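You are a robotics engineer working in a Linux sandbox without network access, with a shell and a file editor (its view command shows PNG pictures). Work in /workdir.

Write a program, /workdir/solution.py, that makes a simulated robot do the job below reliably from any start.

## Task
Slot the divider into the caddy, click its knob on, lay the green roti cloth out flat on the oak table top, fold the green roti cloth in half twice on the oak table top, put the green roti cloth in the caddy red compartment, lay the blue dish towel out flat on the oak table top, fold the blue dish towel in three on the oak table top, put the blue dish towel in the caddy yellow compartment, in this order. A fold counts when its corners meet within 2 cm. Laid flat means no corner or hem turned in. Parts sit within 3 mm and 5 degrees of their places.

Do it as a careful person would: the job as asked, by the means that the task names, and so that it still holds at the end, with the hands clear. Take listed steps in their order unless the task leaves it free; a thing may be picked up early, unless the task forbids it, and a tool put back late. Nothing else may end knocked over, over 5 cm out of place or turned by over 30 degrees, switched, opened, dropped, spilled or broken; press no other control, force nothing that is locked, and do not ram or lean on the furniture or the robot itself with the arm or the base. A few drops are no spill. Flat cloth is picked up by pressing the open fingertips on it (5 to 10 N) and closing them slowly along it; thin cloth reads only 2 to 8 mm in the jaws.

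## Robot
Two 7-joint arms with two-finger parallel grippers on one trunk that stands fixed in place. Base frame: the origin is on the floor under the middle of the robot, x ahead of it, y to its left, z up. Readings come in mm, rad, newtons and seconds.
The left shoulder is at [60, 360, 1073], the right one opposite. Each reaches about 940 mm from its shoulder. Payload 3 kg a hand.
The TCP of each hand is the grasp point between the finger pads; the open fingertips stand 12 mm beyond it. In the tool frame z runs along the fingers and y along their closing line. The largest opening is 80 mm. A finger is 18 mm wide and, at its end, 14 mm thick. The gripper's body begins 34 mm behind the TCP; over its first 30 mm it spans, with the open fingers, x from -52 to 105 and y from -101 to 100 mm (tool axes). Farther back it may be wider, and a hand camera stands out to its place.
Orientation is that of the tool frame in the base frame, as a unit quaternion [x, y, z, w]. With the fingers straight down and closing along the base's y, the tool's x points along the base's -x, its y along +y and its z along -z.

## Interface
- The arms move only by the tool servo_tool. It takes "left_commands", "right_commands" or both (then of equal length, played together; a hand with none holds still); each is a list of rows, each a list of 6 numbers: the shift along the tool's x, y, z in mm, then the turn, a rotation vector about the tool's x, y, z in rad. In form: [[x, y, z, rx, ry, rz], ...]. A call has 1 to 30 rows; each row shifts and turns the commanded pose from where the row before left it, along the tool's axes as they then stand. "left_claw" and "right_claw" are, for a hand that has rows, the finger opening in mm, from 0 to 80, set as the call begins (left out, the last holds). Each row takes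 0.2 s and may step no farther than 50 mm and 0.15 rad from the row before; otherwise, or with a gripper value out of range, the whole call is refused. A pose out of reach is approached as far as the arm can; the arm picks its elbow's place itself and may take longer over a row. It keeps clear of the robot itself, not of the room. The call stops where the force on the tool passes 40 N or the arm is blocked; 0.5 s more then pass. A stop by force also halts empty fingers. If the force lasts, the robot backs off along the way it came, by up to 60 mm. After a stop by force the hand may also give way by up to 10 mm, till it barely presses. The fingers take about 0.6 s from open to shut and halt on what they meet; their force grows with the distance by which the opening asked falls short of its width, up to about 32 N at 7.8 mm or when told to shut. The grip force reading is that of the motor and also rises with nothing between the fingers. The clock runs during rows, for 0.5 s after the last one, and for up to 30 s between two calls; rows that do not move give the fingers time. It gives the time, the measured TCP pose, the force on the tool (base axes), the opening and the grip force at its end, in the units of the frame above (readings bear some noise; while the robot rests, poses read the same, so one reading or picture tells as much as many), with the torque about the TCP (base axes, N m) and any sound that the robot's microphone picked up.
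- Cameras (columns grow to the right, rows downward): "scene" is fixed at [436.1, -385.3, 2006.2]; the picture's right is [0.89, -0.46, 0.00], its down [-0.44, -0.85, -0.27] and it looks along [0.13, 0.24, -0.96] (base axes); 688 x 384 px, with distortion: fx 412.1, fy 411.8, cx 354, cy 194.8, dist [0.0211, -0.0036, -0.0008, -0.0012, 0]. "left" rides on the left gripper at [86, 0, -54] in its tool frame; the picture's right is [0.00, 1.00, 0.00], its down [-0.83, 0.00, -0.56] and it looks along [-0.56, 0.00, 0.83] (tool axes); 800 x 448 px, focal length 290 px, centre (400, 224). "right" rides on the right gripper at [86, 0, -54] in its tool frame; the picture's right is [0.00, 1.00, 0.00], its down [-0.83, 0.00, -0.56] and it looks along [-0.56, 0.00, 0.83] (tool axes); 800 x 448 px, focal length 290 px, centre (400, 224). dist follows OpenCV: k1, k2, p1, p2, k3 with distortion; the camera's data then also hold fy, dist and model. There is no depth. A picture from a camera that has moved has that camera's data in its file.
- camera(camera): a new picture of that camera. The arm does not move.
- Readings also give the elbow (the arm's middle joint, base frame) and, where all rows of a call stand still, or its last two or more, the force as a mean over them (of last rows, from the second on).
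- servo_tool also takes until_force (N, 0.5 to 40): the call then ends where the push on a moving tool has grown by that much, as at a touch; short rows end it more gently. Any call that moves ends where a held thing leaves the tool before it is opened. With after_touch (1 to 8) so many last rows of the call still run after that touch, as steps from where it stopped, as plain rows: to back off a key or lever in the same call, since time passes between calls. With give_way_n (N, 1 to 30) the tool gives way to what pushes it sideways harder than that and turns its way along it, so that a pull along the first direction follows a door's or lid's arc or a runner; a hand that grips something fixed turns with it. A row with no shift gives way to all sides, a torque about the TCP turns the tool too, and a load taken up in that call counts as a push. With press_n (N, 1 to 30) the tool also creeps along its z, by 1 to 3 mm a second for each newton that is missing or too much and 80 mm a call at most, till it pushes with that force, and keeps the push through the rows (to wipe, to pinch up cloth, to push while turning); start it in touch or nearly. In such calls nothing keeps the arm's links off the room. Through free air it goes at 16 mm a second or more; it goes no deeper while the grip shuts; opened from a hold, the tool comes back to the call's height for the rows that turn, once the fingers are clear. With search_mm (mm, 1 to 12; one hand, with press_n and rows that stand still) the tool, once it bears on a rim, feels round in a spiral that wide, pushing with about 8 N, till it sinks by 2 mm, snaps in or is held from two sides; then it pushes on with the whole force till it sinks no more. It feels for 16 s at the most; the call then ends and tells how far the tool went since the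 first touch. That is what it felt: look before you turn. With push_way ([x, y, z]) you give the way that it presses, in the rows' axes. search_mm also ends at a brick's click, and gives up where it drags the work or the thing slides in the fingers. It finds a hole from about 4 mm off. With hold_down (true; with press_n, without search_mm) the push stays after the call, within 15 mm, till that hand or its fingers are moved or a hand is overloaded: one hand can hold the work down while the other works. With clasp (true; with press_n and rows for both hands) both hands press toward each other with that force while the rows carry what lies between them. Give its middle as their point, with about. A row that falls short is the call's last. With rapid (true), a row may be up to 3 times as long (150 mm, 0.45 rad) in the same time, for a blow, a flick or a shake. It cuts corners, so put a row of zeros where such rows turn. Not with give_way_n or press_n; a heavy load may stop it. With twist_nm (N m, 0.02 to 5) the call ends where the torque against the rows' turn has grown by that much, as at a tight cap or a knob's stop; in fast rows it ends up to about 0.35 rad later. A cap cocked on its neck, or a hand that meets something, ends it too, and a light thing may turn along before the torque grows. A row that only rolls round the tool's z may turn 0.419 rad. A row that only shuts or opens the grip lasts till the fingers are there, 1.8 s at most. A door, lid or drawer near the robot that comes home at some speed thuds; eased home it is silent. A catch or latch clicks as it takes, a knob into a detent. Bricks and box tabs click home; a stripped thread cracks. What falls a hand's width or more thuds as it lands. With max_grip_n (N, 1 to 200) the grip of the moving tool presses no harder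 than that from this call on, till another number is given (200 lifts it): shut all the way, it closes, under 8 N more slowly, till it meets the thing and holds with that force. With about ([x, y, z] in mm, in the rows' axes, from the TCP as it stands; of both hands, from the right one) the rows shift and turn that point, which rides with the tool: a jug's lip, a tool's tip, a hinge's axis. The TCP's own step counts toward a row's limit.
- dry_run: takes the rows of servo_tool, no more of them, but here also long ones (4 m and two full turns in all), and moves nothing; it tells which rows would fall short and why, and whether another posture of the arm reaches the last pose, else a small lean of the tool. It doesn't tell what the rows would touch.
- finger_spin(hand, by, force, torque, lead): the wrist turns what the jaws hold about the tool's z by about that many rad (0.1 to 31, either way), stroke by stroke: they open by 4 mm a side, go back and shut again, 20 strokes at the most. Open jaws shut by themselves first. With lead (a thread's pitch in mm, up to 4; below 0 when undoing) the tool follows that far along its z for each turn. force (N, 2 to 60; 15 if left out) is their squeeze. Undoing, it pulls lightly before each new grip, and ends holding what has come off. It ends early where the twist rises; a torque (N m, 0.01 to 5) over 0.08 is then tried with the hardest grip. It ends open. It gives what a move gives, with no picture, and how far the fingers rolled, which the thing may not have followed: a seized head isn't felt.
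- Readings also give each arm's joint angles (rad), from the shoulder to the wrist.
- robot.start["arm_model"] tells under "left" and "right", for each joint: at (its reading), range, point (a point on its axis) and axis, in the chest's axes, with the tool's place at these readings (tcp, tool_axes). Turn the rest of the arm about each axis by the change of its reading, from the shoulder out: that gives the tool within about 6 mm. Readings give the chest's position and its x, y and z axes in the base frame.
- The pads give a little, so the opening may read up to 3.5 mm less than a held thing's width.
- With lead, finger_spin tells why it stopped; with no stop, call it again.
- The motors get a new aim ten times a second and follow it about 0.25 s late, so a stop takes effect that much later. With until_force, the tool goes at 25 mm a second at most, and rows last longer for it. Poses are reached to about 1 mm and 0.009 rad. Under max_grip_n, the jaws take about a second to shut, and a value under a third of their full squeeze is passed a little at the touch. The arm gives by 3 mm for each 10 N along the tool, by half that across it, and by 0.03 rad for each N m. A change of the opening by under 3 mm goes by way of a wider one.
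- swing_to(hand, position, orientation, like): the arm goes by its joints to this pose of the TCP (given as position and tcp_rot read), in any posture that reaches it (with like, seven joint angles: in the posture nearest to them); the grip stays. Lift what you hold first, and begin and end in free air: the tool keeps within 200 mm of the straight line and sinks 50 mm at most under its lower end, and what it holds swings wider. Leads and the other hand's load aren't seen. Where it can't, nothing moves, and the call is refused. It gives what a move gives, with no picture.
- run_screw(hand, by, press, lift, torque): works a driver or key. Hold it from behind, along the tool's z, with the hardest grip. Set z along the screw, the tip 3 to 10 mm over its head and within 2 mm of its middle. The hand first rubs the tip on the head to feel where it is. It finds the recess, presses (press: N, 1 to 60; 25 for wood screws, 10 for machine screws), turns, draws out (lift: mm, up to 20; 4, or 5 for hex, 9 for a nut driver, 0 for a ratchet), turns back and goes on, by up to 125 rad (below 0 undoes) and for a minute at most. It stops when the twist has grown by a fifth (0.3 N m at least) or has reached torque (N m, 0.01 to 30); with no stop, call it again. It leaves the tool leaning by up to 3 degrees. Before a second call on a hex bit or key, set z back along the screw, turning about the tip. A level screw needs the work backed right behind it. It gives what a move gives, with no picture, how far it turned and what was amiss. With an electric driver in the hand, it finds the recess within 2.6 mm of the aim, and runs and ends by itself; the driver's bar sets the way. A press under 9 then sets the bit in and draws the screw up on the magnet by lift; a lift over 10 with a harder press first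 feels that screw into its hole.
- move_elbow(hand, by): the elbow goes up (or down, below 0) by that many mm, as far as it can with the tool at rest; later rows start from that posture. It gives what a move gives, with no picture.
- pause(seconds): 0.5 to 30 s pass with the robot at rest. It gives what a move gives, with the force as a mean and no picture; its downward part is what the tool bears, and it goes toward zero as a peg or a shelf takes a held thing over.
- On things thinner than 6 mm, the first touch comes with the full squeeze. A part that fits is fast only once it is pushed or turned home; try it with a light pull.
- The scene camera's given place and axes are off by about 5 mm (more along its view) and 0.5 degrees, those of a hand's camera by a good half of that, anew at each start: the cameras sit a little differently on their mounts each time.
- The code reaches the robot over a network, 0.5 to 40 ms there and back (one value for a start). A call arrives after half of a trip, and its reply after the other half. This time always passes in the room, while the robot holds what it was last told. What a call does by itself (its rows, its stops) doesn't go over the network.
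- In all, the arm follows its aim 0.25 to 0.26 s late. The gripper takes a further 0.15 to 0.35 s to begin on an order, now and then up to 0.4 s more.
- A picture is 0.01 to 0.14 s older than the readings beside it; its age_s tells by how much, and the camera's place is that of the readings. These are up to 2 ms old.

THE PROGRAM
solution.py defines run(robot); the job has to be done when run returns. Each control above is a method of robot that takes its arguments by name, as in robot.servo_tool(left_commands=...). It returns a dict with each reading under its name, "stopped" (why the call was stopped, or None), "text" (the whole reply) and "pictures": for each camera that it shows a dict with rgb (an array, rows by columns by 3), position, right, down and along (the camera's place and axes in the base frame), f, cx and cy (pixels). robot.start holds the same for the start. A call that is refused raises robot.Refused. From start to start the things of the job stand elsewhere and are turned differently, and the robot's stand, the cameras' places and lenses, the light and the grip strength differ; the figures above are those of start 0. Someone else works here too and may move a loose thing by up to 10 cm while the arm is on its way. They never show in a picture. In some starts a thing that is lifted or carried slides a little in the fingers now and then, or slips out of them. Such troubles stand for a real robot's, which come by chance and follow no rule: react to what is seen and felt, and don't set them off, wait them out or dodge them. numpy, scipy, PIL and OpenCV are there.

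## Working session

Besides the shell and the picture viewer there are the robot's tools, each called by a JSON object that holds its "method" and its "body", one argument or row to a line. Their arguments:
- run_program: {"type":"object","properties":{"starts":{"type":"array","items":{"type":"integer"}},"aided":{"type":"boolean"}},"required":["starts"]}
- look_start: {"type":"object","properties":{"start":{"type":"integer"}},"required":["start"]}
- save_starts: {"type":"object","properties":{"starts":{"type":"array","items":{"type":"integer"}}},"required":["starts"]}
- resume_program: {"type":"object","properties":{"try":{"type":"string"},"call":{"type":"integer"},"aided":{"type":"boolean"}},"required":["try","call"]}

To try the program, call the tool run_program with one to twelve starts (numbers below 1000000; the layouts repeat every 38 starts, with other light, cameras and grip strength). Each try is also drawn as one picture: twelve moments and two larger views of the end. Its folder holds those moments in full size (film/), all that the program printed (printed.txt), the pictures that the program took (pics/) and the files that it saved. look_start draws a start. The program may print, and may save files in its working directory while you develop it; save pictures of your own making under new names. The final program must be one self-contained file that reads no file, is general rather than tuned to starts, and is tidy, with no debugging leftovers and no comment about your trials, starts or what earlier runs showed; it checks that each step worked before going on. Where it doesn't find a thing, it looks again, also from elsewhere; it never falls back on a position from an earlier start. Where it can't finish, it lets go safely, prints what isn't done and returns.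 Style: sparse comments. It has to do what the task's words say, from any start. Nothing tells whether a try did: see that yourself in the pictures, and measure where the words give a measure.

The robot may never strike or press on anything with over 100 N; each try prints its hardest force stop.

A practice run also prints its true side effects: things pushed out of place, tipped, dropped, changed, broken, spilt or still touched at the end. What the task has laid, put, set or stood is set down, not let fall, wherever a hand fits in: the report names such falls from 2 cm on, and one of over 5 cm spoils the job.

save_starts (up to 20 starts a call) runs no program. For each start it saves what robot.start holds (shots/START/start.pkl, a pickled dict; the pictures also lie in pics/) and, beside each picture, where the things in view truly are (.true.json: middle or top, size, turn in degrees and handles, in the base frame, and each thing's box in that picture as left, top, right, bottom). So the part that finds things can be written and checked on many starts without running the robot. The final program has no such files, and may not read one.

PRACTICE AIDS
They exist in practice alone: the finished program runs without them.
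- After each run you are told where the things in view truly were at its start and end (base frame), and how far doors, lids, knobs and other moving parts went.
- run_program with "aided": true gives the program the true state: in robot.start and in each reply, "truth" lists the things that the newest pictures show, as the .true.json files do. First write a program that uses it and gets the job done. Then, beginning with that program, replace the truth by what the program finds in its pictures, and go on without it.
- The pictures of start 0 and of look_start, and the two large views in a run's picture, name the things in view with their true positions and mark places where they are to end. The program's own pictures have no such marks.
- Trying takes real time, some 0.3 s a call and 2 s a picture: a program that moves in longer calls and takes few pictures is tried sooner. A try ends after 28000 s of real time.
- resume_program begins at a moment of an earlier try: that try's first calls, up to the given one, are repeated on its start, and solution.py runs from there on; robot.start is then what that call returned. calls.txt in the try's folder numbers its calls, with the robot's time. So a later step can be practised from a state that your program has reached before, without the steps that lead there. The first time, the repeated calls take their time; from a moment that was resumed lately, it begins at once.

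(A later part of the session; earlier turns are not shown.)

{"method": "run_program", "body": {
  "starts": [301,302,303,304,305,306,307,308]
}}

```text
start 301: the program ran to its end; ended at 721 s after 368 calls; force stops 0; side effects: none; picture: runs/044_start301/film.png
truly, at the start (base frame, mm): caddy divider middle [811.0, -223.0, 767.0], turned -14.0 degrees; divider knob middle [695.0, 33.0, 742.0], turned 111.0 degrees; green roti cloth middle [524.0, 462.0, 748.0]; oak table top top [680.0, 50.0, 730.0], turned -90.0 degrees; caddy red compartment top [530.0, -367.0, 736.0], turned -90.0 degrees; blue dish towel middle [811.0, 304.0, 746.0]; caddy yellow compartment top [530.0, -180.0, 736.0], turned -90.0 degrees
truly, at the end (base frame, mm): caddy divider middle [524.0, -267.0, 767.0], turned -90.0 degrees; divider knob middle [524.0, -267.0, 799.0], turned 79.0 degrees; green roti cloth middle [463.0, -363.0, 742.0]; oak table top top [680.0, 50.0, 730.0], turned -90.0 degrees; caddy red compartment top [525.0, -365.0, 736.0], turned -90.0 degrees; blue dish towel middle [705.0, 199.0, 734.0]; caddy yellow compartment top [524.0, -178.0, 736.0], turned -90.0 degrees; linen caddy middle [524.0, -276.0, 755.0], turned -90.0 degrees; chilli cup middle [540.0, 725.0, 753.0], turned -90.0 degrees; turmeric cup middle [625.0, 725.0, 753.0], turned -90.0 degrees; saffron cup middle [710.0, 725.0, 753.0], turned -90.0 degrees; nigella cup middle [540.0, 805.0, 753.0], turned -90.0 degrees; divider holder middle [811.0, -223.0, 741.0], turned -104.0 degrees; sumac cup middle [625.0, 805.0, 753.0], turned -90.0 degrees
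seed 22 RETRY onel onel | 32 next | 33 next | 52 next | 60 next relax | 75 d10 g13 s48 hem | 83 d5 g7 s10 w 1.9 2.2 (5 7 L290 o-27,-20 s-11) [ 293 146 295 144 d3 ] w 2.8 2.9 [ 149 150 149 145 d3 ] relax w 4.4 [ 143 150 138 144 d9 ] t471
| 29 onel | 37 next | 65 hem | 98 d10 g13 s-1 hem | 98 d11 g12 s0 MISS nextX | 96 d15 g13 s9 hemX | 98 d7 g10 s1 w 2.7 2.7 [ 133 264 137 259 d9 ] REDO it is out of reach t712

start 302: the program ran to its end; ended at 688 s after 356 calls; force stops 0; side effects: none; picture: runs/044_start302/film.png
truly, at the start (base frame, mm): caddy divider middle [831.0, -333.0, 767.0], turned 26.0 degrees; divider knob middle [829.0, -53.0, 742.0], turned -8.0 degrees; green roti cloth middle [492.0, 300.0, 746.0]; oak table top top [730.0, -50.0, 730.0], turned -90.0 degrees; caddy red compartment top [580.0, -467.0, 736.0], turned -90.0 degrees; blue dish towel middle [824.0, 237.0, 750.0]; caddy yellow compartment top [580.0, -280.0, 736.0], turned -90.0 degrees
truly, at the end (base frame, mm): caddy divider middle [581.0, -370.0, 767.0], turned -90.0 degrees; divider knob middle [581.0, -370.0, 799.0], turned -29.0 degrees; green roti cloth middle [531.0, -465.0, 747.0]; oak table top top [730.0, -50.0, 730.0], turned -90.0 degrees; caddy red compartment top [580.0, -467.0, 736.0], turned -90.0 degrees; blue dish towel middle [721.0, 103.0, 733.0]; caddy yellow compartment top [580.0, -280.0, 736.0], turned -90.0 degrees; linen caddy middle [580.0, -378.0, 755.0], turned -90.0 degrees; chilli cup middle [590.0, 625.0, 753.0], turned -90.0 degrees; turmeric cup middle [675.0, 625.0, 753.0], turned -90.0 degrees; saffron cup middle [760.0, 625.0, 753.0], turned -90.0 degrees; divider holder middle [830.0, -334.0, 741.0],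 turned -65.0 degrees
seed 40 onel onel | 43 hem | 81 d21 g27 s8 hem | 82 d9 g7 s9 w 3.1 2.2 (3 8 L289 o12,-1 s11) [ 293 143 294 129 d7 ] BAD w 2.6 3.1 [ 155 166 155 153 d23 ] BAD relax w 3.1 [ 154 141 144 160 d16 ] BAD t359
| 44 onel MISS | 47 onel | 40 next | 54 MISS hem | 53 MISS next | 53 hem | 58 next | 58 hem | 74 hem | 85 d30 g39 s99 hem | 96 d6 g4 s8 w 2.3 2.5 [ 132 262 141 279 d13 ] BAD REDO it is out of reach t679

start 303: the program ran to its end; ended at 760 s after 407 calls; force stops 2, the hardest at 40 N; side effects: none; picture: runs/044_start303/film.png
truly, at the start (base frame, mm): caddy divider middle [708.0, -230.0, 767.0], turned -7.0 degrees; divider knob middle [679.0, 70.0, 742.0], turned 130.0 degrees; green roti cloth middle [450.0, 327.0, 745.0]; oak table top top [630.0, 0.0, 730.0], turned -90.0 degrees; caddy red compartment top [480.0, -417.0, 736.0], turned -90.0 degrees; blue dish towel middle [698.0, 285.0, 747.0]; divider holder middle [708.0, -230.0, 741.0], turned -97.0 degrees; linen caddy middle [480.0, -328.0, 755.0], turned -90.0 degrees; chilli cup middle [490.0, 675.0, 753.0], turned -90.0 degrees; turmeric cup middle [575.0, 675.0, 753.0], turned -90.0 degrees
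truly, at the end (base frame, mm): caddy divider middle [480.0, -320.0, 767.0], turned -90.0 degrees; divider knob middle [480.0, -320.0, 799.0], turned 96.0 degrees; green roti cloth middle [423.0, -418.0, 740.0]; oak table top top [630.0, 0.0, 730.0], turned -90.0 degrees; caddy red compartment top [479.0, -418.0, 736.0], turned -90.0 degrees; blue dish towel middle [536.0, 199.0, 735.0]; caddy yellow compartment top [479.0, -231.0, 736.0], turned -90.0 degrees; linen caddy middle [479.0, -328.0, 755.0], turned -90.0 degrees; divider holder middle [708.0, -230.0, 741.0], turned -98.0 degrees
seed 40 onel onel | 34 skew | 53 hem | 82 d4 g3 s8 w 2.3 1.9 (3 4 L292 o-7,1 s1) relax [ 298 145 284 146 d6 ] w 2.5 3.0 [ 160 150 149 144 d5 ] relax w 4.2 [ 161 146 143 145 d4 ] t350
| 36 onel | 46 MISS skew | 45 skew | 50 hem | 94 d30 g35 s19 hem | 98 d19 g26 s1 hemX | 98 d13 g18 s0 hem | 99 d12 g17 s-3 hemX | 99 d13 g19 s-2 hem | 100 d14 g17 s-3 hemX | 99 d10 g12 s-2 hem | 99 d10 g13 s-2 TROUBLE stopped in row 14 (left hand): the held thing left the tool; the commanded pose is now the measured one T: it would not lie flat

start 304: the program ran to its end; ended at 842 s after 436 calls; force stops 3, the hardest at 40 N; side effects: none; picture: runs/044_start304/film.png
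truly, at the start (base frame, mm): caddy divider middle [790.0, -328.0, 767.0], turned -12.0 degrees; divider knob middle [767.0, -152.0, 742.0], turned -93.0 degrees; green roti cloth middle [480.0, 359.0, 746.0]; oak table top top [680.0, -50.0, 730.0], turned -90.0 degrees; caddy red compartment top [530.0, -467.0, 736.0], turned -90.0 degrees; blue dish towel middle [772.0, 228.0, 751.0]; caddy yellow compartment top [530.0, -280.0, 736.0], turned -90.0 degrees; divider holder middle [790.0, -328.0, 741.0], turned -102.0 degrees; linen caddy middle [530.0, -378.0, 755.0], turned -90.0 degrees; turmeric cup middle [625.0, 625.0, 753.0], turned -90.0 degrees; chilli cup middle [540.0, 625.0, 753.0], turned -90.0 degrees; saffron cup middle [710.0, 625.0, 753.0], turned -90.0 degrees
truly, at the end (base frame, mm): caddy divider middle [531.0, -369.0, 767.0], turned -90.0 degrees; divider knob middle [531.0, -369.0, 799.0], turned -118.0 degrees; green roti cloth middle [487.0, -467.0, 743.0]; oak table top top [680.0, -50.0, 730.0], turned -90.0 degrees; caddy red compartment top [530.0, -467.0, 736.0], turned -90.0 degrees; blue dish towel middle [648.0, 129.0, 735.0]; caddy yellow compartment top [530.0, -280.0, 736.0], turned -90.0 degrees; linen caddy middle [530.0, -377.0, 755.0], turned -90.0 degrees; chilli cup middle [540.0, 625.0, 753.0], turned -90.0 degrees; turmeric cup middle [625.0, 625.0, 753.0], turned -90.0 degrees; nigella cup middle [540.0, 705.0, 753.0], turned -90.0 degrees; saffron cup middle [710.0, 625.0, 753.0], turned -90.0 degrees; sumac cup middle [625.0, 705.0, 753.0], turned -90.0 degrees; divider holder middle [789.0, -328.0, 741.0], turned -102.0 degrees; cumin cup middle [710.0, 705.0, 753.0], turned -90.0 degrees; cardamom cup middle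 [540.0, 785.0, 753.0], turned -90.0 degrees
seed 40 onel onel | 29 next | 32 next | 57 MISS next | 58 hem | 78 d8 g7 s30 hem | 81 d6 g5 s10 w 2.2 1.9 (4 6 L288 o-16,-18 s4) [ 289 139 292 148 d7 ] w 2.8 3.7 [ 161 146 147 151 d12 ] relax w 2.4 [ 152 140 150 144 d6 ] t423
| 41 onel | 41 skew | 48 next | 48 next | 52 next | 61 next | 83 d20 g19 s66 next | 47 MISS hem | 47 hem | 65 onel | 52 hem | 60 hem w 7.9 2.8 [ 100 406 106 383 d15 ] BAD REDO it is out of reach t834

start 305: the program ran to its end; ended at 833 s after 444 calls; force stops 2, the hardest at 40 N; side effects: none; picture: runs/044_start305/film.png
truly, at the start (base frame, mm): caddy divider middle [833.0, -291.0, 767.0], turned -5.0 degrees; divider knob middle [762.0, 3.0, 742.0], turned 132.0 degrees; green roti cloth middle [528.0, 319.0, 747.0]; oak table top top [680.0, -50.0, 730.0], turned -90.0 degrees; caddy red compartment top [530.0, -467.0, 736.0], turned -90.0 degrees; blue dish towel middle [829.0, 236.0, 747.0]; caddy yellow compartment top [530.0, -280.0, 736.0], turned -90.0 degrees; linen caddy middle [530.0, -378.0, 755.0], turned -90.0 degrees
truly, at the end (base frame, mm): caddy divider middle [531.0, -372.0, 767.0], turned -90.0 degrees; divider knob middle [531.0, -372.0, 799.0], turned 93.0 degrees; green roti cloth middle [486.0, -474.0, 741.0]; oak table top top [680.0, -50.0, 730.0], turned -90.0 degrees; caddy red compartment top [530.0, -469.0, 736.0], turned -90.0 degrees; blue dish towel middle [452.0, 136.0, 737.0]; caddy yellow compartment top [530.0, -282.0, 736.0], turned -90.0 degrees; linen caddy middle [530.0, -379.0, 755.0], turned -90.0 degrees; divider holder middle [834.0, -291.0, 741.0], turned -95.0 degrees
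seed 22 FETCH AGAIN onel onel | 27 skew | 47 hem | 82 d4 g3 s11 w 2.5 2.0 (9 6 L280 o-18,-10 s0) [ 297 144 287 146 d8 ] w 3.1 4.2 [ 151 152 147 147 d6 ] relax w 3.3 [ 150 163 138 147 d8 ] t416
| 48 onel | 31 hem | 83 d29 g18 s67 hem | 99 d20 g24 s1 hem | 99 d16 g17 s0 hemX | 100 d12 g14 s-4 hem | 100 d12 g13 s-1 hemX | 80 hem | 98 d23 g30 s0 hem | 94 d5 g8 s21 hem | 93 d5 g7 s24 hem | 100 d11 g13 s-2 onel T: it would not lie flat

start 306: the program ran to its end; ended at 751 s after 385 calls; force stops 0; side effects: none; picture: runs/044_start306/film.png
truly, at the start (base frame, mm): caddy divider middle [736.0, -348.0, 767.0], turned -2.0 degrees; divider knob middle [766.0, -163.0, 742.0], turned -95.0 degrees; green roti cloth middle [488.0, 326.0, 748.0]; oak table top top [680.0, -50.0, 730.0], turned -90.0 degrees; caddy red compartment top [530.0, -467.0, 736.0], turned -90.0 degrees; blue dish towel middle [746.0, 284.0, 749.0]; caddy yellow compartment top [530.0, -280.0, 736.0], turned -90.0 degrees; linen caddy middle [530.0, -378.0, 755.0], turned -90.0 degrees
truly, at the end (base frame, mm): caddy divider middle [530.0, -369.0, 767.0], turned -90.0 degrees; divider knob middle [530.0, -369.0, 799.0], turned -112.0 degrees; green roti cloth middle [460.0, -462.0, 741.0]; oak table top top [680.0, -50.0, 730.0], turned -90.0 degrees; caddy red compartment top [529.0, -467.0, 736.0], turned -90.0 degrees; blue dish towel middle [525.0, -297.0, 742.0]; caddy yellow compartment top [530.0, -280.0, 736.0], turned -90.0 degrees; linen caddy middle [529.0, -377.0, 755.0], turned -90.0 degrees; chilli cup middle [540.0, 625.0, 753.0], turned -90.0 degrees; divider holder middle [733.0, -348.0, 741.0], turned -92.0 degrees; turmeric cup middle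 [625.0, 625.0, 753.0], turned -90.0 degrees; saffron cup middle [710.0, 625.0, 753.0], turned -90.0 degrees; sumac cup middle [625.0, 705.0, 753.0], turned -90.0 degrees; cumin cup middle [710.0, 705.0, 753.0], turned -90.0 degrees; salt cup middle [625.0, 785.0, 753.0], turned -90.0 degrees
seed 22 RETRY onel onel | 34 skew | 34 skew | 36 onel | 31 skew | 54 hem | 82 d9 g9 s8 hem | 82 d8 g7 s5 w 2.2 1.9 (6 10 L286 o-18,-38 s15) [ 295 141 292 150 d6 ] w 2.5 3.5 [ 176 149 151 146 d13 ] BAD relax w 12.2 [ 174 160 147 143 d24 ] BAD t493
| 43 onel | 28 skew | 77 hem | 93 d23 g31 s12 hem | 97 d21 g30 s1 hemX | 99 d5 g6 s0 w 2.4 2.8 [ 131 260 131 256 d16 ] BAD w 4.3 2.9 [ 252 132 261 129 d15 ] BAD t749

start 307: the program ran to its end; ended at 587 s after 302 calls; force stops 1, the hardest at 40 N; side effects: none; picture: runs/044_start307/film.png
truly, at the start (base frame, mm): caddy divider middle [825.0, -290.0, 767.0], turned 1.0 degrees; divider knob middle [891.0, -233.0, 742.0], turned -30.0 degrees; green roti cloth middle [514.0, 340.0, 749.0]; oak table top top [730.0, -50.0, 730.0], turned -90.0 degrees; caddy red compartment top [580.0, -467.0, 736.0], turned -90.0 degrees; blue dish towel middle [775.0, 154.0, 747.0]; caddy yellow compartment top [580.0, -280.0, 736.0], turned -90.0 degrees; chilli cup middle [590.0, 625.0, 753.0], turned -90.0 degrees
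truly, at the end (base frame, mm): caddy divider middle [580.0, -371.0, 767.0], turned -90.0 degrees; divider knob middle [580.0, -371.0, 799.0], turned -41.0 degrees; green roti cloth middle [531.0, -463.0, 742.0]; oak table top top [730.0, -50.0, 730.0], turned -90.0 degrees; caddy red compartment top [580.0, -468.0, 736.0], turned -90.0 degrees; blue dish towel middle [702.0, 82.0, 733.0]; caddy yellow compartment top [579.0, -281.0, 736.0], turned -90.0 degrees; linen caddy middle [579.0, -378.0, 755.0], turned -90.0 degrees; chilli cup middle [590.0, 625.0, 753.0], turned -90.0 degrees; turmeric cup middle [675.0, 625.0, 753.0], turned -90.0 degrees; sumac cup middle [675.0, 705.0, 753.0], turned -90.0 degrees; saffron cup middle [760.0, 625.0, 753.0], turned -90.0 degrees; cardamom cup middle [590.0, 785.0, 753.0], turned -90.0 degrees; divider holder middle [825.0, -290.0, 741.0], turned -89.0 degrees; cumin cup middle [760.0, 705.0, 753.0], turned -90.0 degrees; salt cup middle [675.0, 785.0, 753.0], turned -90.0 degrees
seed 22 AGAIN onel onel | 19 next | 16 next | 37 hem relax | 78 d14 g16 s10 hem | 82 d6 g6 s7 w 2.0 2.2 (7 5 L284 o-21,-8 s-8) [ 293 146 285 140 d8 ] w 3.6 4.2 [ 154 150 144 148 d8 ] relax w 11.5 [ 154 149 136 146 d6 ] t442
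| 45 onel | 48 hem | 82 d46 g12 s124 hem | 99 d5 g4 s0 w 2.7 7.0 [ 130 262 133 262 d6 ] REDO it is out of reach t579

start 308: the program ran to its end; ended at 855 s after 426 calls; force stops 0; side effects: none; picture: runs/044_start308/film.png
truly, at the start (base frame, mm): caddy divider middle [688.0, -251.0, 767.0], turned 4.0 degrees; divider knob middle [891.0, -215.0, 742.0], turned 141.0 degrees; green roti cloth middle [405.0, 388.0, 747.0]; oak table top top [630.0, 0.0, 730.0], turned -90.0 degrees; caddy red compartment top [480.0, -417.0, 736.0], turned -90.0 degrees; blue dish towel middle [793.0, 269.0, 747.0]; caddy yellow compartment top [480.0, -230.0, 736.0], turned -90.0 degrees; divider holder middle [688.0, -251.0, 741.0], turned -86.0 degrees; linen caddy middle [480.0, -328.0, 755.0], turned -90.0 degrees
truly, at the end (base frame, mm): caddy divider middle [481.0, -320.0, 767.0], turned -90.0 degrees; divider knob middle [481.0, -320.0, 799.0], turned 132.0 degrees; green roti cloth middle [433.0, -413.0, 743.0]; oak table top top [630.0, 0.0, 730.0], turned -90.0 degrees; caddy red compartment top [480.0, -417.0, 736.0], turned -90.0 degrees; blue dish towel middle [687.0, 172.0, 734.0]; caddy yellow compartment top [480.0, -230.0, 736.0], turned -90.0 degrees; linen caddy middle [480.0, -328.0, 755.0], turned -90.0 degrees; divider holder middle [688.0, -251.0, 741.0], turned -87.0 degrees; saffron cup middle [660.0, 675.0, 753.0], turned -90.0 degrees; nigella cup middle [490.0, 755.0, 753.0], turned -90.0 degrees; sumac cup middle [575.0, 755.0, 753.0], turned -90.0 degrees; cumin cup middle [660.0, 755.0, 753.0], turned -90.0 degrees
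seed 40 relax onel onel | 36 next | 26 MISS next | 28 skew | 26 onel MISS | 27 skew | 29 skew | 31 onel | 26 next | 46 hem | 85 d6 g8 s0 w 1.7 2.0 (13 7 L291 o-37,2 s-29) [ 296 144 291 145 d7 ] w 2.3 3.5 relax [ 163 150 151 149 d8 ] w 3.5 [ 162 146 140 148 d14 ] BAD t580
| 35 onel | 34 onel | 42 skew | 70 hem | 93 d10 g9 s30 hem | 97 d7 g6 s5 next relax | 95 d11 g12 s12 hem | 99 d3 g3 s-1 w 2.4 2.1 [ 132 260 130 262 d3 ] REDO it is out of reach t847
```

```bash
cd /workdir; ls; ls dev; wc -l dev/p*.py dev/x_*.py
```

```text
__pycache__
dev
lab
pics
runs
shots
solution.py
start0
view
after.py
b.sh
build.sh
crop.py
fl.py
gv.py
lab.py
labfn.py
labm.sh
labv.py
lg.sh
lk.py
mock.py
mock2.py
mos.py
old_p2_v039.py
old_p2_v043.py
old_p3_v039.py
old_p3_v040.py
old_p3_v043.py
old_p3_v1.py
old_p3_v2.py
old_p3_v3.py
old_p4_v039.py
old_p4_v040.py
old_p4_v043.py
old_p4_v1.py
old_p4_v2.py
p0_core.py
p1_sheet.py
p1_solid.py
p2_rigid.py
p3_cloth.py
p4_fold.py
p5_main.py
seq.py
sol_040.py
summ.py
t_blue.py
t_col.py
t_ear.py
t_flat.py
t_gap.py
t_half.py
t_land.py
t_lib.py
t_mock.py
t_mock2.py
t_mock3.py
t_mock4.py
t_opt.py
t_q.py
t_quad.py
x1.py
x10.py
x11.py
x12.py
x13.py
x14.py
x15.py
x16.py
x2.py
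x3.py
x4.py
x5.py
x6.py
x7.py
x8.py
x9.py
x_base.py
x_dbg.py
x_id.py
x_lab2.py
x_lab3.py
x_m.py
x_ops.py
x_pre.py
x_sheet.py
x_w.py
   280 dev/p0_core.py
   103 dev/p1_sheet.py
   198 dev/p1_solid.py
   324 dev/p2_rigid.py
   392 dev/p3_cloth.py
   271 dev/p4_fold.py
    33 dev/p5_main.py
    89 dev/x_base.py
    83 dev/x_dbg.py
     8 dev/x_id.py
    31 dev/x_lab2.py
    41 dev/x_lab3.py
    55 dev/x_m.py
    52 dev/x_ops.py
    14 dev/x_pre.py
   125 dev/x_sheet.py
    14 dev/x_w.py
  2113 total
```

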